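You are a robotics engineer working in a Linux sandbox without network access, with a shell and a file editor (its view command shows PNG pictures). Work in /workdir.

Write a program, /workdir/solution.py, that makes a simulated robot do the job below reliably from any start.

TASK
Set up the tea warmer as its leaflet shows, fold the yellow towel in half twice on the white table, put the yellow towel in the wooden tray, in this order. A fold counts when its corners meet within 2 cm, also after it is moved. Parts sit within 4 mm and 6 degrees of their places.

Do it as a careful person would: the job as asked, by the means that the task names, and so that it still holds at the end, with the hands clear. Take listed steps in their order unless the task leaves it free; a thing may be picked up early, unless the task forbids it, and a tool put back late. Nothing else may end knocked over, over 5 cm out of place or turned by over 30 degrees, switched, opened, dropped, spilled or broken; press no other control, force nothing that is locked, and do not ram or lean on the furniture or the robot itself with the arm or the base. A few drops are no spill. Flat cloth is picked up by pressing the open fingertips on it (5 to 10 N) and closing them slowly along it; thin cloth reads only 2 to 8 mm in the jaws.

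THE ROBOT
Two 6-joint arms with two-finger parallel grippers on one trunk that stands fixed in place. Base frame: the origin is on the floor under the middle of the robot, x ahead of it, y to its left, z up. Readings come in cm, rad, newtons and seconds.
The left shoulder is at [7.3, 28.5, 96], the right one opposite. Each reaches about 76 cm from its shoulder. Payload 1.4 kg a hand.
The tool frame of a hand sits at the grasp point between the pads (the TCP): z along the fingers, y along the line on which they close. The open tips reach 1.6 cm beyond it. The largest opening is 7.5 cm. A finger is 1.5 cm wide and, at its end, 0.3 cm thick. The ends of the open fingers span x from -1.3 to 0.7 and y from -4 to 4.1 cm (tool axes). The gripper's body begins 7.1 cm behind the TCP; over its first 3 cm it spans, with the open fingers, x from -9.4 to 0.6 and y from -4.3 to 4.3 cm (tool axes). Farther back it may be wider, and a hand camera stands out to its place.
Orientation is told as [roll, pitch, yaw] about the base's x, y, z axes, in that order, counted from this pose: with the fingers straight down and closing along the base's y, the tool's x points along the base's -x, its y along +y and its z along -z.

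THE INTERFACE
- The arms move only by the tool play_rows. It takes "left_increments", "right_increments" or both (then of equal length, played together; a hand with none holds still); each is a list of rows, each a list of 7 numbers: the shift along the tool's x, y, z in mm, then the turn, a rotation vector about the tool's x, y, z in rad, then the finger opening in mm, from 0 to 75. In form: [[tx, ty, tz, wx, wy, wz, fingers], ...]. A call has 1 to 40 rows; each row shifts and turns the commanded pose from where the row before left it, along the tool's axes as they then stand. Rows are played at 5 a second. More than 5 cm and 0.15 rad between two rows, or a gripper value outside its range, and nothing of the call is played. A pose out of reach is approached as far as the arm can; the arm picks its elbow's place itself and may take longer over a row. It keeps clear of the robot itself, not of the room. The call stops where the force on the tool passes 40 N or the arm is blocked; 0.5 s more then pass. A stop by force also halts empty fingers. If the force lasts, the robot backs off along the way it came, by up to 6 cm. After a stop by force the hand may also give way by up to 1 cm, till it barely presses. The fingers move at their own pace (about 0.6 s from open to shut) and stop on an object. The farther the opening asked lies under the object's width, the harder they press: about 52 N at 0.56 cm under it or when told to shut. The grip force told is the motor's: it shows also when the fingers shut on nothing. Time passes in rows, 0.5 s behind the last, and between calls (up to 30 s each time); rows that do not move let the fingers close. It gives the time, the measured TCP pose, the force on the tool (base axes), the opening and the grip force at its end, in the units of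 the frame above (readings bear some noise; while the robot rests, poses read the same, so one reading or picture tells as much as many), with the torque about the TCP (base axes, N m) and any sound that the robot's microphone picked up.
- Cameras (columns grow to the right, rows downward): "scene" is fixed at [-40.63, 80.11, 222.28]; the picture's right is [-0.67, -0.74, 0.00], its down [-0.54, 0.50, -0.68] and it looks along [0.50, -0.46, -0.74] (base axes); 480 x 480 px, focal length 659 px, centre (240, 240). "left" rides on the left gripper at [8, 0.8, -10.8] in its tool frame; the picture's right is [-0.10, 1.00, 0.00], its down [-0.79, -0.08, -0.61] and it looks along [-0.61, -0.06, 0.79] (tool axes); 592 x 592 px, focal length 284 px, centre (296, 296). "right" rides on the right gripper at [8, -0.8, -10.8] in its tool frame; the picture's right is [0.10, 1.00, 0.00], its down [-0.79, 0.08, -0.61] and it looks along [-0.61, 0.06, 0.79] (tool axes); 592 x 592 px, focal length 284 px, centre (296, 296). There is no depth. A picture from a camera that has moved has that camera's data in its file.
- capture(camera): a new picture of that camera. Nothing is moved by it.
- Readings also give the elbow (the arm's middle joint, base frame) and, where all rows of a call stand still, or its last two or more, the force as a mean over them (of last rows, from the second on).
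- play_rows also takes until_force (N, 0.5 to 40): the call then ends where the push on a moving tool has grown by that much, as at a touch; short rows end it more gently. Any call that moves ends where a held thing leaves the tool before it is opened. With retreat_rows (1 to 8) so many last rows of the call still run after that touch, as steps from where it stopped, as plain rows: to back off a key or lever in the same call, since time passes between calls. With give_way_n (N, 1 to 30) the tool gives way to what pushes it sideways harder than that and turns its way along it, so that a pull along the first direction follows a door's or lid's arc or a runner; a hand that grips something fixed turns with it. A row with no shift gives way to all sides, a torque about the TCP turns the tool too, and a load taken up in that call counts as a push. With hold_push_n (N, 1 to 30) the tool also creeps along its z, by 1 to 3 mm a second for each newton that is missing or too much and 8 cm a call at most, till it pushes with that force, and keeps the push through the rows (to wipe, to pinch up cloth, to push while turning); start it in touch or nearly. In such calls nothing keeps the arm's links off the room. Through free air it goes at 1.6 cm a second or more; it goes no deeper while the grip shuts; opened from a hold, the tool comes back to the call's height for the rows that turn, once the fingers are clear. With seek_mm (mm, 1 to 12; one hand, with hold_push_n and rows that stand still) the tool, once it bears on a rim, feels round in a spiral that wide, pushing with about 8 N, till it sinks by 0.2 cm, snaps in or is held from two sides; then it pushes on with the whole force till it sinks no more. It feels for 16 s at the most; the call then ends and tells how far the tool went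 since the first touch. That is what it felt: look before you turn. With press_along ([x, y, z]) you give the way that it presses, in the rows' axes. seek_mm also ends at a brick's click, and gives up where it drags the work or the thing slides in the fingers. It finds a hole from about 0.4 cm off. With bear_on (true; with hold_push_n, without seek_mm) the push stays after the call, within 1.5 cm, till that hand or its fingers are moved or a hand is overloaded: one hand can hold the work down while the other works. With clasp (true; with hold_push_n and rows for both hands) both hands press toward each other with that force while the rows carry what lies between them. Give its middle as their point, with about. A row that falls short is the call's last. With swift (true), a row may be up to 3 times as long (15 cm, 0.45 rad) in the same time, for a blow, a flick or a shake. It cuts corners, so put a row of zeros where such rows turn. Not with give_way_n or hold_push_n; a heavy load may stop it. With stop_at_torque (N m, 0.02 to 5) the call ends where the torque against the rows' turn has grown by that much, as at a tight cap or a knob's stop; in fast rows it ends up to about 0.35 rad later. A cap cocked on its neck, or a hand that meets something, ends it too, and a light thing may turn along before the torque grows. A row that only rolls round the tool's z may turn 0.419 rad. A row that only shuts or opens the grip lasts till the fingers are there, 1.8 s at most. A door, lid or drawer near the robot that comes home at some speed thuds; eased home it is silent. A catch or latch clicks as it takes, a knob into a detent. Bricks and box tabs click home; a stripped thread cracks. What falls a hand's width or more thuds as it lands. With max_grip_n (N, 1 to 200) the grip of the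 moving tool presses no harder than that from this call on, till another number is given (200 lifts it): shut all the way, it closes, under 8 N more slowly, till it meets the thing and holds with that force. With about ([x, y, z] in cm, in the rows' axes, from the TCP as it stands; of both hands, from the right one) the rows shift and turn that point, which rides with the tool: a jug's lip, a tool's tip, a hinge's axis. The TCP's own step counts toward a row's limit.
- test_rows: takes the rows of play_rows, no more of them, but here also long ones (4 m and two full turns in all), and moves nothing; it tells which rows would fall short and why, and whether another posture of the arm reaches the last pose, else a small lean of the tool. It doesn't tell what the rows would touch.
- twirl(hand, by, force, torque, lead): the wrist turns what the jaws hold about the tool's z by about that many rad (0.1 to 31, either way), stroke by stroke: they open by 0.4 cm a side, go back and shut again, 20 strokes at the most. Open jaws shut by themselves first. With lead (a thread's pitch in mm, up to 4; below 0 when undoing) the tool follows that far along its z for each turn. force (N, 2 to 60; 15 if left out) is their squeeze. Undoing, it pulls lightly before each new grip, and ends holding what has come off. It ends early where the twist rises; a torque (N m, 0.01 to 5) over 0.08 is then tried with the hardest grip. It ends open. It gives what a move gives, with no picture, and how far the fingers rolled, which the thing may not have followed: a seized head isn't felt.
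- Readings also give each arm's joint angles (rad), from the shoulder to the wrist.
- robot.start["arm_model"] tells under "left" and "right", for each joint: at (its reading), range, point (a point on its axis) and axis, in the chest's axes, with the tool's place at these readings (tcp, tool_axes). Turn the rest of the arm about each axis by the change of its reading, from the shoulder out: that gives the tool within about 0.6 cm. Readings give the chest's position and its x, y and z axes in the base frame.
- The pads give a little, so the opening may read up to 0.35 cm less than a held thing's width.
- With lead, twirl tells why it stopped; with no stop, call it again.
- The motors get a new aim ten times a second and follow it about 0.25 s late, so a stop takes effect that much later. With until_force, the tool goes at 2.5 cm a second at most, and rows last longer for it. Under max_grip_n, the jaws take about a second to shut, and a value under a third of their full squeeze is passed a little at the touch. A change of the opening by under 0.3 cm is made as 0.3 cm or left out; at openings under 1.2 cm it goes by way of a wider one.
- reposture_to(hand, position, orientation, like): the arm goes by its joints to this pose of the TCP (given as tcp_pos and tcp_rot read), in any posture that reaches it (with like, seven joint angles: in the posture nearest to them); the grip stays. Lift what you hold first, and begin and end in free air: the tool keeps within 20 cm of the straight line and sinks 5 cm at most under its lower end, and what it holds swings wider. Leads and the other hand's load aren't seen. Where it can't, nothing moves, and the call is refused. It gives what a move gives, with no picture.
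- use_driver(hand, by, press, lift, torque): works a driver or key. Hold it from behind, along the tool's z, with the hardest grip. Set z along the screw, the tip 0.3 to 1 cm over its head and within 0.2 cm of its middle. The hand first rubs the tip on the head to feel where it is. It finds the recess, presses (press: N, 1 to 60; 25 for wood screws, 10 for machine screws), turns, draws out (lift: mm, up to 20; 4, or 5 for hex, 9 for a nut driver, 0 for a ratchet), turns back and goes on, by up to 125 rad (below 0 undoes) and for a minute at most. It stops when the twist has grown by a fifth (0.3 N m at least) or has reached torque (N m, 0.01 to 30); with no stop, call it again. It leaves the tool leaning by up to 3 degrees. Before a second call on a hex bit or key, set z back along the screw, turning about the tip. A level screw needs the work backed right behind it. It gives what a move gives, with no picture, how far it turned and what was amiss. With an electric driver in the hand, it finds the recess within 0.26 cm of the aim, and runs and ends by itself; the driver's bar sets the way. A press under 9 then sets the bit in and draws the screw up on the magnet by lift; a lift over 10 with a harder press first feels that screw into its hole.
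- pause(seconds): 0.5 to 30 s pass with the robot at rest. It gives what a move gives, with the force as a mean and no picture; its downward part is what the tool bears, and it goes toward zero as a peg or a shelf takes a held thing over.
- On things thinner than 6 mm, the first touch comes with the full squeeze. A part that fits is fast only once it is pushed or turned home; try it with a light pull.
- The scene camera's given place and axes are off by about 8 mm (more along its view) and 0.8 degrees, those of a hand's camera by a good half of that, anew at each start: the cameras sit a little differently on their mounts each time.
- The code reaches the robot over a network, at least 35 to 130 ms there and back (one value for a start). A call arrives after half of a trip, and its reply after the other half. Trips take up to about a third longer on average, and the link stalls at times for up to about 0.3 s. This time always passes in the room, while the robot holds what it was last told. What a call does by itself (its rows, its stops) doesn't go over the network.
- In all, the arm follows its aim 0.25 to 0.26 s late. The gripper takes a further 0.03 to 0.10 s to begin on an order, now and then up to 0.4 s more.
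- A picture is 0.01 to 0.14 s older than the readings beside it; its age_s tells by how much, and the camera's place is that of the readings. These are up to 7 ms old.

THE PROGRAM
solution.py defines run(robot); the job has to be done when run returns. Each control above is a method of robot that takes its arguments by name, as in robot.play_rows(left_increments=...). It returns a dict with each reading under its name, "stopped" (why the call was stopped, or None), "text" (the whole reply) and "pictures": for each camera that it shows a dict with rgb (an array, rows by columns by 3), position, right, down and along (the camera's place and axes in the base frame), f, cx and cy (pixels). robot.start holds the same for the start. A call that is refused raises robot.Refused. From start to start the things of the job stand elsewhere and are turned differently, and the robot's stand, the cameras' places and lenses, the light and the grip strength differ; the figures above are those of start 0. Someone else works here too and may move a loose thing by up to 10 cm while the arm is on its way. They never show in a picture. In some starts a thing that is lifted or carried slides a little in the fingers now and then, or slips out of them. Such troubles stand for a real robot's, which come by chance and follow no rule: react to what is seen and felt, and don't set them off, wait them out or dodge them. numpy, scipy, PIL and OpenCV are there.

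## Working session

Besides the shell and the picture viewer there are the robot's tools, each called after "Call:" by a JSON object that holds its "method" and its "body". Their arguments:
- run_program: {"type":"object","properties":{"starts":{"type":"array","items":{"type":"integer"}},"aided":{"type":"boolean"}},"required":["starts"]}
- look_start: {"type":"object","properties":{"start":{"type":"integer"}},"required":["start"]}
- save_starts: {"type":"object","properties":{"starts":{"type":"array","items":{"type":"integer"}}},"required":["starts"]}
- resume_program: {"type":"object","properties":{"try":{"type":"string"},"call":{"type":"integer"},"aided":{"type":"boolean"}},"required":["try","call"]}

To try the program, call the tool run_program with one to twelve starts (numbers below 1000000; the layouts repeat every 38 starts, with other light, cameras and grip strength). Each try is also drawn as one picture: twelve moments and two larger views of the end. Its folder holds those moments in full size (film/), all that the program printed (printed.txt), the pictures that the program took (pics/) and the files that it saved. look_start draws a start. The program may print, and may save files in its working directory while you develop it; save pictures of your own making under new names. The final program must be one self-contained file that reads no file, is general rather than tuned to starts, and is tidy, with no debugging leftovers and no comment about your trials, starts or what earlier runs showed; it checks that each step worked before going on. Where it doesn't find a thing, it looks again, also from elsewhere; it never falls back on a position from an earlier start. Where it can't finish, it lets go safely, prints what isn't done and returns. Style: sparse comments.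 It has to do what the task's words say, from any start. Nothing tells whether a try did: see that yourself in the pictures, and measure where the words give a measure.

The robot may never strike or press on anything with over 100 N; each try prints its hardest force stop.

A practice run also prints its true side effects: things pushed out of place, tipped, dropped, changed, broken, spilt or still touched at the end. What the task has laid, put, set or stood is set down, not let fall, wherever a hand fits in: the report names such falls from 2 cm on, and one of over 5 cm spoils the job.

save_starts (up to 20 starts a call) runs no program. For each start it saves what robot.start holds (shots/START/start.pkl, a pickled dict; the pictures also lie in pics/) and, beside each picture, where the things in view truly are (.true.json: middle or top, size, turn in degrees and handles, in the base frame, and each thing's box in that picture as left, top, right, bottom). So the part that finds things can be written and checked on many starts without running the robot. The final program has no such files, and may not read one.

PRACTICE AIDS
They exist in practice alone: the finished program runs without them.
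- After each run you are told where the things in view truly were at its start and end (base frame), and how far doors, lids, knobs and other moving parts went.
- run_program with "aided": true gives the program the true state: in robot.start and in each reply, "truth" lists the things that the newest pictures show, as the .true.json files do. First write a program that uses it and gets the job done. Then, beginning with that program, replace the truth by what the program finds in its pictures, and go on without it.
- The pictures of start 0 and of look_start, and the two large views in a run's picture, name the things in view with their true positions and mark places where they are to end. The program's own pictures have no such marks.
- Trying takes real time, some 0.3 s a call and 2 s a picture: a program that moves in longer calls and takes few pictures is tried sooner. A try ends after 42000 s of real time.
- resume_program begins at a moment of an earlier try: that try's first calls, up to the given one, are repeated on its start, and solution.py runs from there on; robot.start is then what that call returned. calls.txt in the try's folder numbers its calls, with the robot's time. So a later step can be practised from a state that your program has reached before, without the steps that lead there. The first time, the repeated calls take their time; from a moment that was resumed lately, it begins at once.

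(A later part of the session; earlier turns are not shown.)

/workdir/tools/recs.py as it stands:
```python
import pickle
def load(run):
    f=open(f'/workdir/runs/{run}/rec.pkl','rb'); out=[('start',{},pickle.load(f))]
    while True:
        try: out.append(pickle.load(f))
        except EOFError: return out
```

```bash
cd /workdir && cat src/a_core.py src/d_motion.py
```

```text
"""Sets up the tea warmer, folds the towel twice and lays it in the tray. Lengths are in cm."""
from collections import namedtuple
from itertools import product

import cv2
import numpy as np
from scipy import ndimage
from scipy.interpolate import CubicSpline
from scipy.spatial import ConvexHull, cKDTree
from scipy.spatial.transform import Rotation as Rot

TABLE = 74.0  # the world frame is tied to the table top; the hand cameras find how far off the arms read it
UP = np.array([0.0, 0.0, 1.0])
DOWNWARD = np.diag([-1.0, 1.0, -1.0])
norm = np.linalg.norm


class Failed(Exception):
    pass


class Slipped(Exception):
    pass


class Moved(Exception):
    pass


# ---------------------------------------------------------------- poses

def pose(p, R=np.eye(3)):
    T = np.eye(4)
    T[:3, :3], T[:3, 3] = R, p
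    return T


def turn(v):
    return Rot.from_rotvec(v).as_matrix()


def turn_of(R):
    return Rot.from_matrix(R).as_rotvec()


def apply(T, X):
    return np.asarray(X, float) @ T[:3, :3].T + T[:3, 3]


def inv(T):
    return pose(-T[:3, :3].T @ T[:3, 3], T[:3, :3].T)


def nudged(T, e):
    """T shifted by e[:3] and turned about its own origin by e[3:], in base axes."""
    return pose(T[:3, 3] + e[:3], turn(e[3:]) @ T[:3, :3])


def shifted(T, d):
    return pose(T[:3, 3] + d, T[:3, :3])


def gap(A, B):
    """The nudge that takes A to B."""
    return np.r_[B[:3, 3] - A[:3, 3], turn_of(B[:3, :3] @ A[:3, :3].T)]


def raised(T, dz):
    return shifted(T, UP * dz)


def between(A, B, step=2.5):
    g = gap(A, B)
    n = int(max(norm(g[:3]) / step, norm(g[3:]) / 0.2)) + 1
    return [nudged(A, g * (i + 1) / n) for i in range(n)]


def aim(p, yaw=0.0, lean=0.0, roll=0.0):
    """Tool pose in degrees; lean tips the fingers away from the hand's camera."""
    return pose(p, Rot.from_euler('xyz', [roll, -lean, yaw], degrees=True).as_matrix() @ DOWNWARD)


def yaw_of(T):
    return np.degrees(np.arctan2(T[1, 0], T[0, 0]))


def hand_yaw(T):
    return np.degrees(np.arctan2(-T[0, 1], T[1, 1]))


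def tilt_of(T):
    return np.degrees(np.arccos(min(1.0, T[2, 2])))


def wrap(angle, period=360.0):
    return (angle + period / 2) % period - period / 2


def heading(yaw):
    return np.array([np.cos(np.radians(yaw)), np.sin(np.radians(yaw)), 0.0])


def unit(v):
    return v / np.maximum(norm(v, axis=-1, keepdims=True), 1e-9)


# ---------------------------------------------------------------- arms

class Arm:
    """Kinematics of one arm, and a linear model of how far the tool lies from its reading."""

    MASSES = (1.0, 0.8, 0.4, 0.75)
    # Spread of: tool offset, joint offsets, joint sag per N m, base height, and what is left over at a posture.
    SPREAD = np.r_[[0.25] * 3, np.radians([1.5, 1.5, 3.0]), np.radians([1.0, 1.5, 1.5, 1.5, 1.5, 3.0]),
                   np.radians([0.01, 0.2, 0.3, 0.7, 1.5, 1.5]), 0.7, [0.1] * 3, np.radians([0.3] * 3)]

    def __init__(self, start, side):
        model = start['arm_model'][side]
        self.side = side
        self.sign = 1.0 if side == 'left' else -1.0
        self.joints = [j for j, (low, high) in enumerate(model['range']) if high > low]
        chest = pose(start['chest position'], np.array(start['chest axes']).T)
        self.at = np.array(model['at'])[self.joints]
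        self.low, self.high = np.array(model['range'])[self.joints].T
        self.axes = unit(np.array(model['axis'])[self.joints]) @ chest[:3, :3].T
        self.points = apply(chest, np.array(model['point'])[self.joints])
        self.tool = chest @ pose(model['tcp'], turn(turn_of(np.array(model['tool_axes']).T)))
        self.opening, self.held, self.thing = 7.5, None, None
        self.load, self.load_at = 0.0, np.zeros(3)
        self.errors = np.zeros(len(self.SPREAD))
        self.mount = self.white = None
        self.read(start)

    def read(self, reply):
        side = self.side
        self.q = np.array(reply[side + '_joint angles'])[self.joints]
        self.reading = pose(reply[side + '_tcp_pos'], Rot.from_euler('xyz', reply[side + '_tcp_rot']).as_matrix() @ DOWNWARD)
        self.force = np.array(reply[side + '_force'])
        self.width = reply[side + '_width']
        self.error_terms = self.sensitivity(self.q)

    @property
    def pose(self):
        return nudged(self.reading, self.error_terms @ self.errors)

    def persistence(self, q):
        """The share of the leftover error at the present posture that also holds at q."""
        return np.exp(-norm(q - self.q) / 0.5 - 0.02)

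    def commands(self, poses):
        """The readings at which the tool truly has these poses."""
        postures = self.inverse([nudged(T, -self.error_terms @ self.errors) for T in poses])[0]
        return [nudged(T, -self.sensitivity(q) @ np.r_[self.errors[:-6], self.errors[-6:] * self.persistence(q)])
                for T, q in zip(poses, postures)]

    def room(self, poses):
        return self.inverse([nudged(T, -self.error_terms @ self.errors) for T in poses])[1]

    def body_room(self, poses):
        """How far the camera and the hand's corners stay from the robot's own platform and shoulders."""
        marks = [(8, 0.8 * self.sign, -10.8), (0.6, 5, -8), (0.6, -5, -8)]
        X = abs(np.array([apply(nudged(T, -self.error_terms @ self.errors), marks) for T in poses]))
        platform = norm(np.maximum(X - [14.8, 44, 82.8], 0), axis=2)
        shoulder = norm(X[..., :2] - [6, 30], axis=2) - 4.4
        return (np.minimum(platform, shoulder) - [4.3, 2.7, 2.7]).min(1)

    def bearing(self, p):
        x, y = p[:2] - self.points[0, :2]
        return np.degrees(np.arctan2(y, x))

    def within_reach(self, poses, pivot=np.zeros(3)):
        """The poses, leant outward or inward as far as the arm needs."""
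        poses = list(poses)
        for _ in range(10):
            leans = np.where(self.body_room(poses) < 0.3, -0.06, 0.08 * (self.room(poses) < 0.04))
            if not leans.any():
                break
            axes = [heading(self.bearing(T[:3, 3]) * (lean > 0) - 90) * lean for T, lean in zip(poses, leans)]
            poses = [nudged(T @ pose(pivot), np.r_[0, 0, 0, axis]) @ pose(-pivot) for T, axis in zip(poses, axes)]
        return poses

    def forward(self, q):
        n = len(q)
        R, t = np.tile(np.eye(3), (n, 1, 1)), np.zeros((n, 3))
        axes, points = np.zeros((n, 6, 3)), np.zeros((n, 6, 3))
        for j, (a, p) in enumerate(zip(self.axes, self.points)):
            axes[:, j], points[:, j] = R @ a, R @ p + t
            R = R @ turn(np.outer(q[:, j] - self.at[j], a))
            t = points[:, j] - R @ p
        tcp = R @ self.tool[:3, 3] + t
        jacobian = np.concatenate([np.cross(axes, tcp[:, None] - points), axes], 2).transpose(0, 2, 1)
        return tcp, R @ self.tool[:3, :3], jacobian, axes, points

    def inverse(self, poses):
        """Joint angles for the poses, and the room (rad) left to the limits; negative when out of reach."""
        T = np.array(poses)
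        offset = T[:, :2, 3] - self.points[0, :2]
        q = np.tile([0.0, 0.5, 1.4, 0.9, 1.57, 0.0], (len(T), 1))
        q[:, 0] = np.arctan2(offset[:, 1], offset[:, 0]) * self.axes[0, 2]
        weight = np.repeat([0.1, 1.0], 3)
        for _ in range(22):
            tcp, R, J = self.forward(q)[:3]
            e = np.c_[T[:, :3, 3] - tcp, turn_of(T[:, :3, :3] @ R.transpose(0, 2, 1))] * weight
            J = J * weight[:, None]
            Jt = J.transpose(0, 2, 1)
            step = np.linalg.solve(Jt @ J + 0.003 * np.eye(6), Jt @ e[..., None])[..., 0]
            step /= np.maximum(1.0, abs(step).max(1, keepdims=True) / 0.4)
            q = np.clip(q + step, self.low - [0, 0, -0.1, 0.5, 0, 1.2], self.high + [0, 0, 0, 0.5, 0, 1.2])
        room = np.minimum(q - self.low - [0, 0, 0.2, 0, 0.3, 0], self.high - q - [0, 0, 0, 0, 0.3, 0]).min(1)
        return q, np.where(norm(e, axis=1) < 0.01, room, -1.0)

    def sensitivity(self, q):
        """Nudge of the true tool pose per unit of each error term."""
        tcp, R, J, axes, points = (v[0] for v in self.forward(q[None]))
        weights = zip(self.MASSES + (self.load,), (*points[2:5], points[5] + 4 * R[:, 2], tcp + R @ self.load_at), (2, 3, 4, 6, 6))
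        torque = sum(m * 0.098 * (axes * np.cross(UP, x - points)).sum(1) * (np.arange(6) < k) for m, x, k in weights)
        return np.c_[np.kron(np.eye(2), R), J, J * torque, np.eye(6)[:, 2], np.eye(6)]


def rows_between(start, stops, openings, counts):
    rows = []
    for stop, opening, n in zip(stops, openings, counts):
        R, step = start[:3, :3], gap(start, stop) / n
        for _ in range(n):
            rows.append([*map(float, R.T @ step[:3] * 10), *map(float, R.T @ step[3:]), float(opening * 10)])
            R = turn(step[3:]) @ R
        start = stop
    return rows


# ---------------------------------------------------------------- moving and looking

class Worker:
    def __init__(self, robot):
        self.robot = robot
        self.left, self.right = self.arms = [Arm(robot.start, side) for side in ('left', 'right')]
        self.world = World(self.arms)
        self.things = self.world.things

    def play(self, rows, **options):
        reply = self.robot.play_rows(**{arm.side + '_increments': r for arm, r in rows.items()}, **options)
        for arm in self.arms:
            before = arm.q
            arm.read(reply)
            if arm in rows:
                self.world.arm_moved(arm, before)
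        stopped = reply['stopped'] or ('short' if len(rows) > 1 and 'out of reach' in reply['text'] else None)
        if any(arm.held and (arm.width < 0.7 * arm.held or 'left the tool' in (stopped or '')) for arm in self.arms):
            raise Slipped
        return stopped

    def follow(self, paths, speed=4.0, **options):
        """Moves each arm through its list of poses, all in step. Gives the reason if the move was stopped."""
        paths = {arm: arm.commands(path) for arm, path in paths.items()}
        lengths = [[max(norm(g[:3]) / speed, norm(g[3:]) / min(0.12, 0.05 * speed)) for g in map(gap, [arm.reading] + path, path)]
                   for arm, path in paths.items()]
        counts = np.max(lengths, axis=0).astype(int) + 1
        rows = {arm: rows_between(arm.reading, path, [arm.opening] * len(path), counts) for arm, path in paths.items()}
        for first in range(0, counts.sum(), 40):
            stopped = self.play({arm: r[first:first + 40] for arm, r in rows.items()}, **options)
            if stopped:
                return stopped
        return None

    def reaches(self, arm, T):
        rows = rows_between(arm.reading, arm.commands([raised(T, 3), raised(T, -0.3)]), [arm.opening] * 2, [1, 1])
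        return 'row 2' not in self.robot.test_rows(**{arm.side + '_increments': rows})['text']

    def move(self, arm, T, speed=2.0, **options):
        return self.follow({arm: [T]}, speed, **options)

    def settle(self, arm, T, across=0.15, height=0.15, tries=4):
        """Trims the tool onto T. The last stretch always leads down, so that the joints' friction acts the same way."""
        for _ in range(tries):
            miss = gap(arm.pose, T)
            if norm(miss[:2]) < across and abs(miss[2]) < height and norm(miss[3:]) < 0.015:
                return
            bob = miss[2] > -0.5 and (miss[2] > height or norm(miss[:2]) > 0.25)
            self.follow({arm: [raised(T, 0.9), T] if bob else [T]}, 0.6)

    def lift(self, arm, height, speed=1.5):
        self.move(arm, arm.within_reach([raised(arm.pose, height)])[0], speed)

    def jaws(self, arm, *openings, **options):
        arm.opening, arm.held, arm.thing = openings[-1], None, None
        return self.play({arm: [[0, 0, 0, 0, 0, 0, float(10 * w)] for w in openings]}, **options)

    def travel(self, arm, T):
        """Goes up, across and down to T, no higher than needed to pass the parts."""
        start, opening, held = arm.pose, max(arm.opening, arm.width), arm.thing
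        for height in max(start[2, 3], T[2, 3]) + np.arange(0, 24, 1.5):
            over = [raised(start, height - start[2, 3]), raised(T, height - T[2, 3])]
            across = arm.within_reach(over[:1] + between(*over))
            if self.world.clearance(across, opening, held=held).min() > (2.4 if arm.load else 1.7):
                break
        path = across[:1] * 2 + across[2:-1:2] + across[-1:] * 2 + [T]
        stopped = self.follow({arm: path}, 2.5 if held else 4.9)
        log('   travel', arm.side, T[:3, 3], round(hand_yaw(T)), 'height', round(height, 1), 'miss', gap(arm.pose, T)[:3])
        return stopped

    def picture(self, arm):
        view = View(self.robot.capture(camera=arm.side)['pictures'][arm.side], arm.white)
        arm.white = view.white
        if arm.mount is None:
            mount, quality = camera_mount(view, arm.reading, arm.width)
            log('   mount', arm.side, mount[:3, 3], quality)
            arm.mount = mount
        view.pose = arm.pose @ arm.mount
        return view

    def look(self, arm, *watched):
        """Fits all known parts in a new picture. Watched parts may have shifted a little."""
        world, view = self.world, self.picture(arm)
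        for thing in watched:
            world.loosen(thing, 0.12)
        before = world.snapshot()
        met = world.fit(view, arm, world.known(), rough=True)
        view.edges_before = view.edges
        view.sizes = {thing: len(E) for thing, E in view.edges.items()}
        view.lost = [thing for thing in met if met[thing] < (0.6 if thing in watched else 0.45)]
        if view.lost:
            world.restore(before)
            for thing in sorted(view.lost, key=view.sizes.get, reverse=True):
                if view.sizes[thing] < 20:
                    break
                world.loosen(thing, 0.8)
                share = world.fit(view, arm, world.trusted(view, thing), True).get(thing, 0)
                log('     wide', thing.name, round(met[thing], 2), round(share, 2))
                if share > 0.65:
                    view.lost.remove(thing)
                    found = thing.pose
                world.restore(before)
                if thing not in view.lost:
                    thing.pose = found
                    world.loosen(thing, 0.8)
                    before = world.snapshot()
            view.lost = [thing for thing in view.lost if met[thing] < 0.45]
            met = world.fit(view, arm, world.trusted(view))
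        view.met = met
        debug_look(self, arm, view)
        return view

    def easiest(self, arm, poses, cost):
        cost = np.array(cost) + 1000 * (arm.room(poses) < 0.05) + 500 * (arm.body_room(poses) < 0.8)
        order = np.argsort(cost)[:30]
        cost[order] += 300 * (self.world.clearance([poses[i] for i in order], 7.5) < 1.5)
        return poses[order[cost[order].argmin()]]

    def viewpoint(self, arm, target, distance=24.0, yaw=0.0):
        """A pose from which the hand's camera sees the target clear of the fingers."""
        ahead = apply(arm.mount, distance * unit(np.array([0.0, -0.5, 1.0])))
        choices = [(y, lean) for y in range(-75, 76, 15) for lean in range(-10, 46, 5)]
        poses = [aim(target - aim(0, y, lean)[:3, :3] @ ahead, y, lean) for y, lean in choices]
        return self.easiest(arm, poses, [abs(y - yaw) / 4 + abs(lean - 5) for y, lean in choices])

    def overview(self, arm, points, yaw=0.0):
        """A pose from which the hand's camera sees all the points clear of the shut fingers, closely and steeply."""
        poses, cost = [], []
        for y, lean, distance, row in product(range(-60, 31, 15), range(0, 41, 10), range(22, 50, 4), (-0.5, -0.4, -0.3)):
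            R = aim(0, y, lean)[:3, :3]
            T = pose(points.mean(0) - R @ apply(arm.mount, distance * unit(np.array([0.0, row, 1.0]))), R)
            X = apply(inv(T @ arm.mount), points)
            u, v = X[:, :2].T / X[:, 2]
            if T[2, 3] > TABLE + 8 and abs(u).max() < 0.9 and v.min() > -0.92 and (v - 0.6 * abs(u)).max() < -0.17:
                poses.append(T)
                cost.append(abs(y - yaw) / 4 + abs(lean - 10) / 4 + distance / 2)
        return self.easiest(arm, poses, cost)

    def park(self, arm):
        self.travel(arm, aim((27, arm.sign * 40, 99), 0, 10))
```

```bash
cd /workdir && ls runs | tail -8; ls runs/056_start14; cat tools/pm.py; cat dev/rec.py; for s in 2 11 14 34; do echo == $s; grep -E "^RESULT" runs/056_start$s/dev.txt | cut -c1-220; done
```

```text
052_start12
053_start12
054_start12
055_start12
056_start11
056_start14
056_start2
056_start34
calls.txt
dev.txt
film
film.png
ov_004.jpg
ov_006.jpg
ov_008.jpg
ov_010.jpg
ov_012.jpg
ov_016.jpg
ov_018.jpg
ov_020.jpg
ov_022.jpg
ov_024.jpg
ov_026.jpg
ov_028.jpg
ov_038.jpg
ov_040.jpg
ov_048.jpg
ov_084.jpg
ov_086.jpg
ov_088.jpg
ov_096.jpg
ov_104.jpg
ov_106.jpg
pics
plan_020.jpg
plan_022.jpg
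plan_024.jpg
plan_026.jpg
plan_028.jpg
plan_038.jpg
plan_040.jpg
plan_044.jpg
plan_046.jpg
plan_048.jpg
plan_055.jpg
plan_057.jpg
plan_059.jpg
plan_060.jpg
plan_084.jpg
plan_096.jpg
plan_104.jpg
plan_106.jpg
printed.txt
rec.pkl
solution.py
state.pkl
state1.pkl
state2.pkl
tab.png
"""pm.py cols w crop(x0,y0,x1,y1|full) run:call,call ... -> view/m.png (pictures by call number)"""
import sys,glob,cv2,numpy as np,pickle
sys.path.insert(0,'/workdir/tools')
from recs import load
cols,w=int(sys.argv[1]),int(sys.argv[2]); crop=None if sys.argv[3]=='full' else list(map(int,sys.argv[3].split(',')))
ims=[]; cv2.imwrite('/workdir/view/m.png',np.zeros((8,8,3),np.uint8))
for a in sys.argv[4:]:
    run,sel=a.split(':'); run=glob.glob(f'/workdir/runs/{run}*')[0] if '_' not in run else '/workdir/runs/'+run
    L=[l.split() for l in open(run+'/dev.txt') if l.startswith('  #') and ' capture ' in l]
    files=sorted(glob.glob(run+'/pics/*.png'))[-len(L):]; by={int(l[0][1:]):f for l,f in zip(L,files)}; ks=sorted(by)
    for s in sel.split(','):
        if s[0]=='p': fs=[(s,glob.glob(f'{run}/plan_{int(s[1:]):03d}.jpg')[0])]
        elif '-' in s[1:]: lo,hi=s.rstrip('lrs').split('-'); fs=[(k,by[k]) for k in ks if int(lo)<=k<=int(hi) and (s[-1].isdigit() or by[k].split('_')[-1][0]==s[-1])]
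        else: k=ks[int(s)] if s[0]=='-' else min(ks,key=lambda k:abs(k-int(s)+.1)); fs=[(k,by[k])]
        for k,f in fs:
            im=cv2.imread(f); h=w if not crop else w*(crop[3]-crop[1])//(crop[2]-crop[0])
            if crop and s[0]!='p' and 'scene' not in f: im=im[crop[1]:crop[3],crop[0]:crop[2]]
            if 'scene' in f: im=im[100:480,0:380]
            sc=min(w/im.shape[1],h/im.shape[0]); im=cv2.resize(im,None,fx=sc,fy=sc,interpolation=cv2.INTER_AREA if sc<1 else cv2.INTER_CUBIC)
            o=np.zeros((h,w,3),np.uint8); o[:im.shape[0],:im.shape[1]]=im[:h,:w]
            cv2.putText(o,f'{run.split("/")[-1].replace("_start","/")} #{k}{f.split("_")[-1][0] if s[0]!="p" else ""}',(3,13),0,.45,(0,0,255),1,16); ims.append(o)
ims+=[ims[0]*0]*(-len(ims)%cols)
cv2.imwrite('/workdir/view/m.png',np.vstack([np.hstack(ims[i:i+cols]) for i in range(0,len(ims),cols)]))


# ======== development wrapper ========
import pickle, time, traceback
np.set_printoptions(precision=2, suppress=True, linewidth=220)
_LOG = open('dev.txt', 'w', buffering=1)
def log(*a): print(*a, file=_LOG)
def _strip(r):
    r = dict(r)
    if 'pictures' in r: r['pictures'] = {c: {k: v for k, v in p.items() if k != 'rgb'} for c, p in r['pictures'].items()}
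    return r
class Rec:
    def __init__(s, robot):
        s.r = robot; s.start = robot.start; s.Refused = robot.Refused; s.n = 0; s.truth = {}
        s.f = open('rec.pkl', 'wb'); pickle.dump(robot.start, s.f); s.note(robot.start)
    def note(s, r):
        s.seen = [t['name'] for t in r.get('truth') or []]
        for t in r.get('truth') or []: s.truth[t['name']] = t
    def __getattr__(s, name):
        def call(**k):
            t = time.time(); s.n += 1
            r = getattr(s.r, name)(**k); s.note(r)
            pickle.dump((name, k, _strip(r)), s.f); s.f.flush()
            if name == 'play_rows':
                o = {a: b for a, b in k.items() if 'incre' not in a and a != 'press_along'}
                for h in ('left', 'right'):
                    if h + '_increments' in k:
                        log(f'  #{s.n} t{r["clock"]:.0f} {h[0]} n{len(k[h+"_increments"])}', np.array(r[h + '_tcp_pos']), np.degrees(r[h + '_tcp_rot']).round(0), 'F', r[h + '_force'], 'w', r[h + '_width'], r[h + '_finger_force'], o or '', (r['stopped'] or (r['text'].split('arm can: ')[1] if 'arm can: ' in r['text'] else ''))[:75], r.get('sound') or '', f'{time.time()-t:.1f}s')
            else: log(f'  #{s.n}', name, k, f'{time.time()-t:.1f}s')
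            return r
        return call
_NAMES={'green tea warmer':'warmer','tealight':'tealight','cross grate':'grate','green teapot':'teapot','ginger piece':'ginger','steel infuser':'infuser','blooming tea ball':'ball','green teapot lid':'lid'}
def _overlay(view):
    im = view.rgb[:400].copy()
    for th, E in view.edges_before.items():
        if th.pose is None: continue
        T = th.place; u, n, a = image_normals(view, apply(T, E[:, :3]), E[:, 3:6] @ T[:3, :3].T)
        e, b = edge_offsets(view.image, u, n, E[:, 6:], np.full(len(E), 3.)); ok = (b > .04) & (abs(e) < .6 + 1.5 * np.hypot(.35, .025 * norm(a, axis=1)))
        for q, k in zip(u, ok): cv2.circle(im, (int(q[0]), int(q[1])), 1, (0, 0, 255) if k else (255, 0, 0), -1)
    return im
def debug_look(worker, arm, view):
    log('     met', ' '.join(f'{t.name[:5]}:{m:.2f}/{len(view.edges.get(t, []))}' for t, m in view.met.items()), 'lost' if view.lost else '', [t.name for t in view.lost] or '')
    cv2.imwrite(f'ov_{worker.robot.n:03d}.jpg', _overlay(view)[..., ::-1], [1, 88])
def log_truth(robot, worker):
    T = {_NAMES[n]: t for n, t in robot.truth.items() if n in _NAMES}
    if 'warmer' in T:
        w = np.array(T['warmer']['centre']); out = []
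        for n, z in dict(tealight=-1.1, grate=2.3, teapot=7.3, ginger=4.2, infuser=8.9, ball=7.6, lid=13.0).items():
            if n in T:
                d = np.array(T[n]['centre']) - w - [0, 0, z] - (.18 * heading(T[n]['yaw']) if n == 'teapot' else 0)
                if norm(d[:2]) < 5: out.append(f"{n[:5]}:{d[0]:.1f},{d[1]:.1f},{d[2]:.1f}" + (f" y{wrap(T[n]['yaw'] - T['warmer']['yaw'], 90):.0f}" if n in ('grate', 'teapot') else '') + (f" t{T[n]['tilt']}" if T[n]['tilt'] else ''))
        log('TRUTH', ' | '.join(out))
def save_state(worker, name='state.pkl'):
    keys = ('errors', 'mount', 'white', 'opening', 'held')
    pickle.dump(dict(n=worker.robot.n, start={k: v for k, v in worker.robot.start.items() if k != 'pictures'}, cov=worker.world.cov, corners=getattr(worker, 'corners', None), keep=getattr(worker, 'keep', None), arms=[{k: getattr(a, k) for k in keys} for a in worker.arms], things={n: t.pose for n, t in worker.things.items()}), open(name, 'wb'))
    log('STATE', name, 'call', worker.robot.n)
def load_state(robot, path):
    import base64, zlib; S = pickle.loads(zlib.decompress(base64.b64decode(path))); now = robot.start; robot.start = S['start']
    worker = Worker(robot); worker.world.cov = S['cov']; worker.corners = S.get('corners'); worker.keep = S.get('keep')
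    for a, d in zip(worker.arms, S['arms']):
        a.__dict__.update(d)
        if a.side + '_tcp_pos' in now: a.read(now)
    for n, T in S['things'].items(): worker.things[n].pose = T
    robot.start = dict(S['start'], **now); robot.n = S['n']
    return worker
== 2
RESULT located [45.1  2.3] 0.0 0.98
RESULT located [45.1  2.3] 0.0 0.93
RESULT fed left 0.0 [0.61 0.6 ]
RESULT located [44.9  2.3] 0.0 0.93
RESULT fed right 0.0 [0.45 0.45]
RESULT fed left 0.0 [1.25 1.25]
RESULT fed right 0.0 [1.25 1.15]
RESULT held [0.22, 0.22]
RESULT fold1 # 76 0-3 [ 0.3 -0.4 -3.2] 1-2 [-0.1  1.  -0.1] top 78.8 open 0.52
RESULT tab 52.1 2.2 true [50.7 50.4] [1.92 2.31] [0.9 4.1]
RESULT scooped 0.22 2.7 [ 5.9  2.9 -1.   6.   1.8  1.6]
RESULT far corner 20 [ 1.21 -1.58] [ 0.22 -0.39]
RESULT landed [ 0.3 -0.1  1.5] [ 6.9 -1.1  6.4 -2.1  6.5 -3.1  7.3 -1.1]
RESULT fold2 # 99 0-3 [-0.4  0.   0.2] 1-2 [-0.1  1.   0. ] 0-1 [0.5 1.  1. ] 3-2 [0.8 2.  0.8] max 2.3 top 76.4 open 0.29
RESULT taken 0.35 17.2
RESULT taken # 106 0-3 [-0.4  0.1  0.2] 1-2 [-0.1  1.   0. ] 0-1 [0.5 1.  1. ] 3-2 [0.8 1.9 0.8] max 2.3 top 76.7 open 0.28
RESULT hanging # 108 0-3 [-0.1 -0.7  0.7] 1-2 [-0.4  0.8  0.6] 0-1 [ 0.9 -4.2  3.2] 3-2 [ 0.6 -2.7  3.1] max 5.4 top 98.0 open 0.06
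RESULT end # 117 0-3 [-2.8 -1.   0. ] 1-2 [-0.5 -0.1  0.2] 0-1 [-7.3 -0.4 -0.2] 3-2 [-5.   0.5  0. ] max 7.8 top 77.6 open 0.29
== 11
RESULT located [34.   7.6] 0.0 0.97
RESULT located [34.   7.6] 0.0 0.94
RESULT fed left 0.0 [0.5 0.5]
RESULT located [33.5  7.3] 1.5 0.92
RESULT fed right 0.0 [0.51 0.29]
RESULT fed left 0.0 [1.25 1.3 ]
RESULT fed right 0.0 [1.2  0.99]
RESULT held [0.21, 0.2]
RESULT fold1 # 76 0-3 [ 0.2  1.1 -1.6] 1-2 [0.1 1.  0. ] top 77.6 open 0.51
RESULT tab 39.5 2.0 true [38.8 38.6] [2.93 1.83] [2.  3.6]
RESULT scooped 0.21 2.4 [7.2 2.8 0.9 7.  1.1 1.3]
RESULT far corner 20 [ 0.57 -1.07] [-0.24 -0.01]
RESULT landed [ 0.  -0.1  1.5] [ 7.   0.9  7.4 -2.1  7.3 -3.1  6.8  0.4]
RESULT fold2 # 98 0-3 [0.2 0.5 0.7] 1-2 [0.1 1.  0. ] 0-1 [-0.4  3.   3.6] 3-2 [-0.5  3.5  2.9] max 5.4 top 77.7 open 0.27
RESULT taken 0.29 17.2
RESULT taken # 105 0-3 [ 0.1 -0.6  0.3] 1-2 [0.1 1.  0. ] 0-1 [-0.1  0.3  0.7] 3-2 [-0.1  1.9  0.4] max 1.9 top 77.7 open 0.26
RESULT hanging # 107 0-3 [ 0.6 -2.   0.7] 1-2 [-0.5  0.6  0.4] 0-1 [ 0.6 -5.   3. ] 3-2 [-0.5 -2.4  2.7] max 5.9 top 97.4 open 0.07
RESULT end # 117 0-3 [-2.4 -0.8 -0.3] 1-2 [0.2 0.7 0.1] 0-1 [-6.7  0.   0.1] 3-2 [-4.1  1.5  0.5] max 6.7 top 83.6 open 0.22
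== 14
RESULT located [48.3 -7.2] -3.0 0.95
RESULT located [48.8 -7. ] -1.5 0.93
RESULT fed left 0.0 [0.5  0.45]
RESULT located [48.1 -7.2] -3.0 0.94
RESULT fed right 0.0 [0.35 0.4 ]
RESULT fed left 0.0 [1.2 1.1]
RESULT fed right 0.0 [1.3  1.15]
RESULT held [0.24, 0.2]
RESULT fold1 # 82 0-3 [-0.2  2.1 -3.1] 1-2 [3.3 2.4 0. ] top 77.8 open 0.53
RESULT tab 60.5 5.9 true [55.  55.2] [2.77 0.67] [0.6 3.7]
RESULT scooped 0.0 5.6 [ 2.5  1.8 -2.6  2.5 -0.4  1.1]
RESULT far corner 28 [ 3.38 -0.12] [2.67 0.54]
RESULT landed [-0.1  0.3  1. ] [ 6.1 28.7  7.8 -5.   4.5 -7.4  6.1 26.5]
RESULT fold2 # 104 0-3 [ 0.   2.2 -3.7] 1-2 [3.3 2.4 0. ] 0-1 [-1.7 33.7  0.5] 3-2 [ 1.6 33.9  4.2] max 36.1 top 78.3 open 0.53
RESULT taken 0.44 33.6
RESULT taken # 114 0-3 [-0.3  1.  -3.4] 1-2 [3.3 2.4 0. ] 0-1 [-2.6 33.3  0.5] 3-2 [ 1.  34.7  3.9] max 35.7 top 78.5 open 0.51
RESULT hanging # 116 0-3 [-3.2  2.1 -3.6] 1-2 [-3.   1.9  2.3] 0-1 [-2.  -2.4 30.1] 3-2 [-1.8 -2.6 36. ] max 36.1 top 112.6 open 0.1
== 34
RESULT located [49.2 13.5] 0.0 0.97
RESULT located [49.2 13.5] 0.0 0.94
RESULT fed left 0.0 [0.5  0.69]
RESULT located [49.  13.5] 0.0 0.91
RESULT fed right 0.0 [ 0.45 -0.15]
RESULT located [49.2 13.3] -1.5 0.93
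RESULT fed right 0.7 [0.45 0.35]
RESULT fed left 0.0 [1.25 1.3 ]
RESULT fed right 0.7 [1.2 1.1]
RESULT held [0.22, 0.22]
RESULT fold1 # 95 0-3 [-0.2  0.5 -1.6] 1-2 [-0.7  0.7 -0.1] top 77.5 open 0.52
RESULT tab 55.6 0.0 true [54.9 55.1] [2.1 1.6] [0.6 2.2]
RESULT scooped 0.18 0.4 [ 7.2  2.2 -2.7  6.9  1.9 -0.3]
RESULT far corner 20 [ 0.46 -0.75] [-0.25  0.64]
RESULT landed [-0.   0.1  1.5] [10.6 15.1  6.5 -1.5  7.2 -2.2  7.1 -2.2]
RESULT fold2 # 118 0-3 [ 3.5 17.3 -0.6] 1-2 [-0.7  0.7 -0.1] 0-1 [ 4.1 16.6  0. ] 3-2 [-0.1  0.   0.5] max 17.7 top 77.4 open 0.32
RESULT taken 0.22 19.9
RESULT taken # 125 0-3 [ 3.5 17.5 -0.5] 1-2 [-0.7  0.7 -0.1] 0-1 [ 4.1 16.8  0.1] 3-2 [-0.1  0.   0.5] max 17.9 top 77.4 open 0.31
RESULT hanging # 127 0-3 [12.  10.2 18.2] 1-2 [10.6  4.8  5.4] 0-1 [ 6.8  4.2 12.8] 3-2 [ 5.4 -1.2  0. ] max 26.7 top 101.8 open 0.13
RESULT end # 136 0-3 [-17.9  -6.7   0.2] 1-2 [  3.1 -10.1   0.7] 0-1 [-18.5  -0.7  -0.4] 3-2 [ 2.5 -4.1  0.1] max 19.1 top 78.9 open 0.29
```

```bash
cd /workdir && grep -E "hang|travel|press|#7[0-9]|#8[0-2]" runs/056_start14/dev.txt | sed -n 10,60p | cut -c1-230; python tools/pm.py 4 440 0,0,592,480 056_start14:64-90
```

```text
   travel left [ 42.  28. 101.] 0 height 112.1 miss [0.07 0.15 0.19]
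   travel left [44. 16. 98.] -25 height 100.8 miss [-0.01  0.09 -0.23]
   travel left [38.  2. 98.] -30 height 98.2 miss [ 0.21  0.01 -0.06]
   travel left [38. 34. 96.] 25 height 98.1 miss [-0.02 -0.05  0.01]
   travel left [39.94 -6.81 92.81] 0 height 95.9 miss [-0.01  0.03  0.04]
   travel left [50.16 -7.21 79.85] -40 height 92.7 miss [0.02 0.03 0.07]
   press left 33 [ 0.4 -0.3 -0.1] slope [-0.1] 2.7
   travel left [45.44 -2.48 93.62] -45 height 93.6 miss [-0.06  0.17 -0.13]
   travel left [48.68  8.24 84.57] -91 height 93.8 miss [ 0.2   0.16 -0.29]
   press left 43 [ 0.1 -0.   0. ] slope [0.2] 6.9
   travel right [ 48.92 -22.47  84.57] 90 height 98.8 miss [ 0.04 -0.27 -0.31]
   press right 54 [ 0.4  0.1 -0.1] slope [-0.6 -0.3 -0. ] 9.3
  #70 capture {'camera': 'right'} 0.6s
   hang 70 [48.4 -7.1 18.1] [0.24, 0.2]  [ -0.5  19.3   4.6  -0.4 -16.7   2.6   0.6 -19.    6.    1.8  16.9   4.9]
  #71 t124 l n7 [58.4  14.23 94.66] [ 21.  -7. -91.] F [-4.6, 1.1, -1.5] w 0.24 51.6    5.9s
  #71 t124 r n7 [ 58.43 -16.35  94.78] [-19.  -6.  89.] F [-4.8, -2.0, -0.8] w 0.2 51.6    5.9s
  #72 capture {'camera': 'left'} 0.8s
  #73 capture {'camera': 'right'} 0.6s
   hang 73 [59.2 -1.5 19.1] [0.24, 0.2]  [ -0.4  19.3   5.8   0.  -16.6   3.5   1.2 -18.9   7.    2.1  16.9   6.4]
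  #74 t131 l n30 [43.49 14.47 78.69] [ 34.  -2. -90.] F [2.5, -2.3, 0.0] w 0.24 51.9    22.1s
  #74 t131 r n30 [ 42.78 -15.52  77.02] [-37.  -3.  89.] F [1.3, 1.6, 0.8] w 0.2 52.2    22.1s
  #75 capture {'camera': 'left'} 0.8s
  #76 capture {'camera': 'right'} 0.6s
   hang 76 [44.1 -0.9  2.8] [0.24, 0.2]  [ 11.3  17.7   0.6  12.7 -16.5   0.1   9.5 -18.9   0.1  11.5  15.6   3.6]
  #77 t133 l n4 [43.13 14.83 78.44] [ 34.  -1. -89.] F [-0.4, -0.9, 0.6] w 2.02 0.1 {'max_grip_n': 200}   7.1s
  #77 t133 r n4 [ 42.63 -15.92  76.96] [-37.  -3.  88.] F [-1.0, -0.4, 0.0] w 2.01 0.1 {'max_grip_n': 200}   7.1s
  #78 t135 l n7 [40.55 15.08 83.04] [ 34.  -1. -89.] F [0.8, -0.8, -0.7] w 2.02 0.0    5.5s
  #78 t135 r n7 [ 40.12 -16.04  81.69] [-37.  -2.  88.] F [0.7, 0.4, -0.3] w 2.01 0.0    5.5s
  #79 capture {'camera': 'left'} 0.5s
  #80 capture {'camera': 'right'} 0.4s
   hang 80 [41.3 -0.8  7.4] [2.02, 2.01]  [ 13.7  17.6   0.6  15.5 -16.6   0.1  12.2 -19.    0.1  13.9  15.5   3.7]
  #81 t141 r n24 [ 26.88 -39.69  98.65] [ -2. -12.  -0.] F [0.5, 0.4, -0.5] w 2.01 0.2    3.0s
   travel right [ 27. -40.  99.] 0 height 99.0 miss [ 0.34 -0.02 -0.02]
  #82 capture {'camera': 'left'} 0.5s
   travel left [43.48 -1.01 90.66] 0 height 90.7 miss [ 0.05  0.15 -0.38]
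   travel left [53.97  9.96 82.62] -90 height 91.1 miss [ 0.12 -0.06  0.23]
   travel left [52.56 23.98 83.58] 0 height 83.6 miss [0.07 0.02 0.44]
   hang 95 [52.7 -1.5  8.5] [0.0]  [  2.4  17.8   0.6   4.1 -15.9   0.1   0.8 -18.3   0.1   2.4  15.6   4.3]
   hang 98 [ 49.4 -12.8   1.5] [0.0]  [ 5.7 29.1  0.6  7.4 -4.6  0.1  4.1 -7.   0.1  5.7 26.9  4.3]
   hang 102 [ 49.3 -18.3   6.6] [3.04]  [ 5.8 34.6  0.6  7.5  0.9  0.1  4.2 -1.5  0.1  5.8 32.4  4.3]
   travel left [ 43.84 -11.57  82.67] 0 height 82.7 miss [ 0.18 -0.07  0.37]
   travel left [47.6   5.87 84.57] -90 height 84.6 miss [ 0.04  0.15 -0.24]
   travel left [47.73 17.61 81.58] 0 height 84.8 miss [-0.03 -0.18 -0.06]
   hang 116 [47.8  9.2 35.3] [0.24]  [ 1.   4.1 35.   3.   6.5  4.9  6.   4.6  2.6  4.2  2.  38.6]
RESULT hanging # 116 0-3 [-3.2  2.1 -3.6] 1-2 [-3.   1.9  2.3] 0-1 [-2.  -2.4 30.1] 3-2 [-1.8 -2.6 36. ] max 36.1 top 112.6 open 0.1
    t.into_tray(**v[2]); w.travel(t.left, w.overview(t.left, np.insert(t.corners, 2, TABLE, axis=1))); t.see(t.left, 1.2); result(t, 'end')
```

View /workdir/view/m.png

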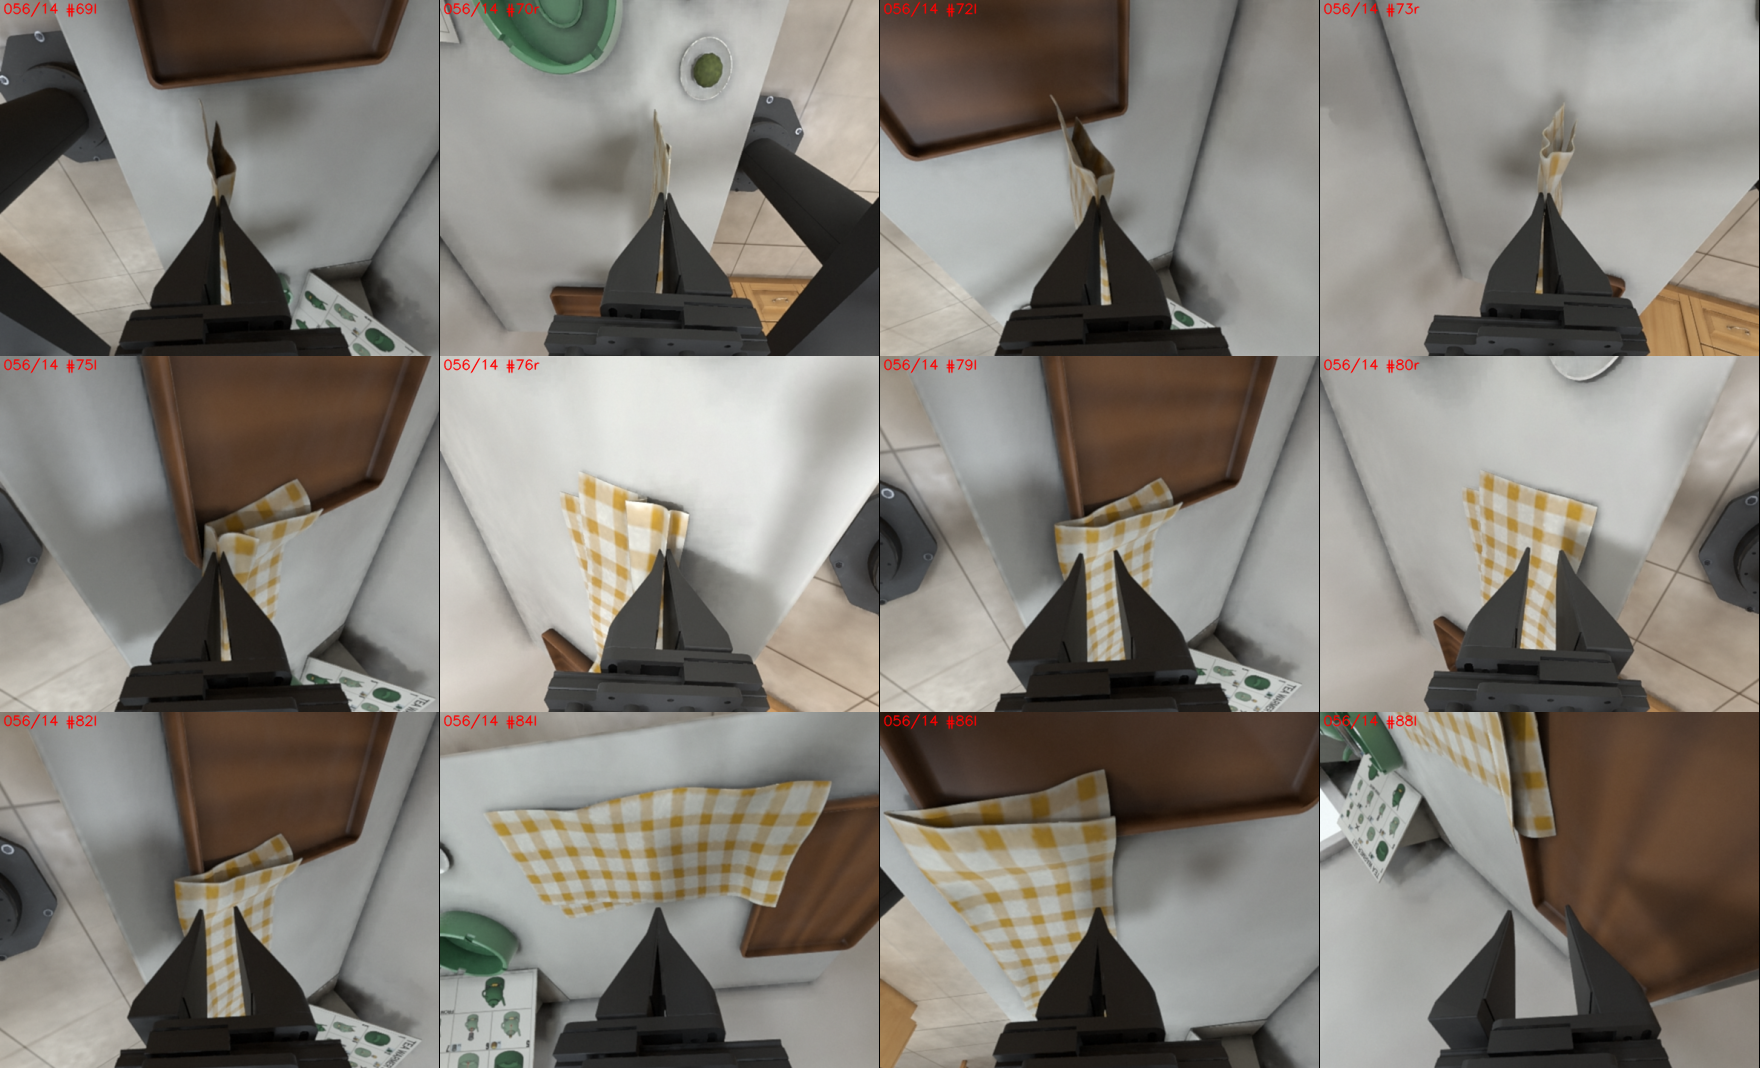

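```bash
cd /workdir && grep -E "match|TOWEL|located|press " runs/056_start14/dev.txt | cut -c1-230; for s in 2 11 34; do grep -E "match|TOWEL survey" runs/056_start$s/dev.txt | cut -c1-200; done; python tools/pm.py 4 440 full 056_start14:p28,p40,p48,p55,28,48,55,60
```

```text
TOWEL survey mine [ 40.9  10.8  42.  -25.5  72.3 -25.3  71.2  10.9] true [ 40.4  11.2  74.2  41.6 -25.   74.3  71.7 -24.9  74.1  70.5  11.4  74.1] top 74.3 open 1.0
   press left 33 [ 0.4 -0.3 -0.1] slope [-0.1] 2.7
RESULT located [48.3 -7.2] -3.0 0.95
RESULT located [48.8 -7. ] -1.5 0.93
   match [ 0.15 -0.15] -1.0 0.97
   press left 43 [ 0.1 -0.   0. ] slope [0.2] 6.9
RESULT located [48.1 -7.2] -3.0 0.94
   match [ 0.   -0.05] 0.5 0.96
   press right 54 [ 0.4  0.1 -0.1] slope [-0.6 -0.3 -0. ] 9.3
TOWEL rough mine [ 40.2  17.5  40.5 -20.1  56.9 -19.9  56.6  17.7] true [ 55.   16.8  74.6  56.8 -17.4  74.1  53.5 -19.8  74.1  55.2  14.7  77.7] top 77.8 open 0.53
TOWEL rough mine [ 39.7  11.5  39.9 -19.6  55.7 -19.5  55.4  11.6] true [ 55.1  16.3  74.6  56.8 -17.4  74.1  53.5 -19.8  74.1  55.1  14.1  78.3] top 78.3 open 0.53
TOWEL survey mine [ 37.   20.5  37.4 -15.4  67.8 -16.   67.3  20.2] true [ 35.4  21.2  74.2  36.6 -15.   74.3  66.7 -14.9  74.1  65.5  21.4  74.1] top 74.3 open 1.0
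   match [0.05 0.15] 0.0 0.98
   match [ 0.   -0.15] 0.0 0.98
TOWEL survey mine [ 37.9   8.7  37.9 -10.   53.7  -9.4  54.1   8.9] true [52.6 -7.1 75.1 52.1 -8.1 74.1 52.2 -9.1 74.1 53.  -7.1 74.9] top 76.4 open 0.29
TOWEL survey mine [ 25.9  25.9  26.8 -10.3  57.1 -10.3  56.3  26.1] true [ 25.4  26.2  74.2  26.6 -10.   74.3  56.7  -9.9  74.1  55.5  26.4  74.1] top 74.3 open 1.0
   match [0.15 0.25] 0.0 0.98
   match [0.05 0.15] -2.0 0.98
TOWEL survey mine [26.2 13.1 26.1 -5.2 40.9 -4.4 41.6 13.9] true [40.5 -0.2 77.7 40.9 -3.2 74.1 40.8 -4.2 74.1 40.3 -0.7 77. ] top 77.7 open 0.27
TOWEL survey mine [40.7 31.5 41.8 -4.7 72.2 -4.5 71.  31.8] true [40.4 31.2 74.2 41.6 -5.  74.3 71.7 -4.9 74.1 70.5 31.4 74.1] top 74.3 open 1.0
   match [0.5 0. ] 0.0 0.98
   match [ 0.4  -0.05] -0.5 0.98
   match [0.4  0.05] 0.5 0.97
```

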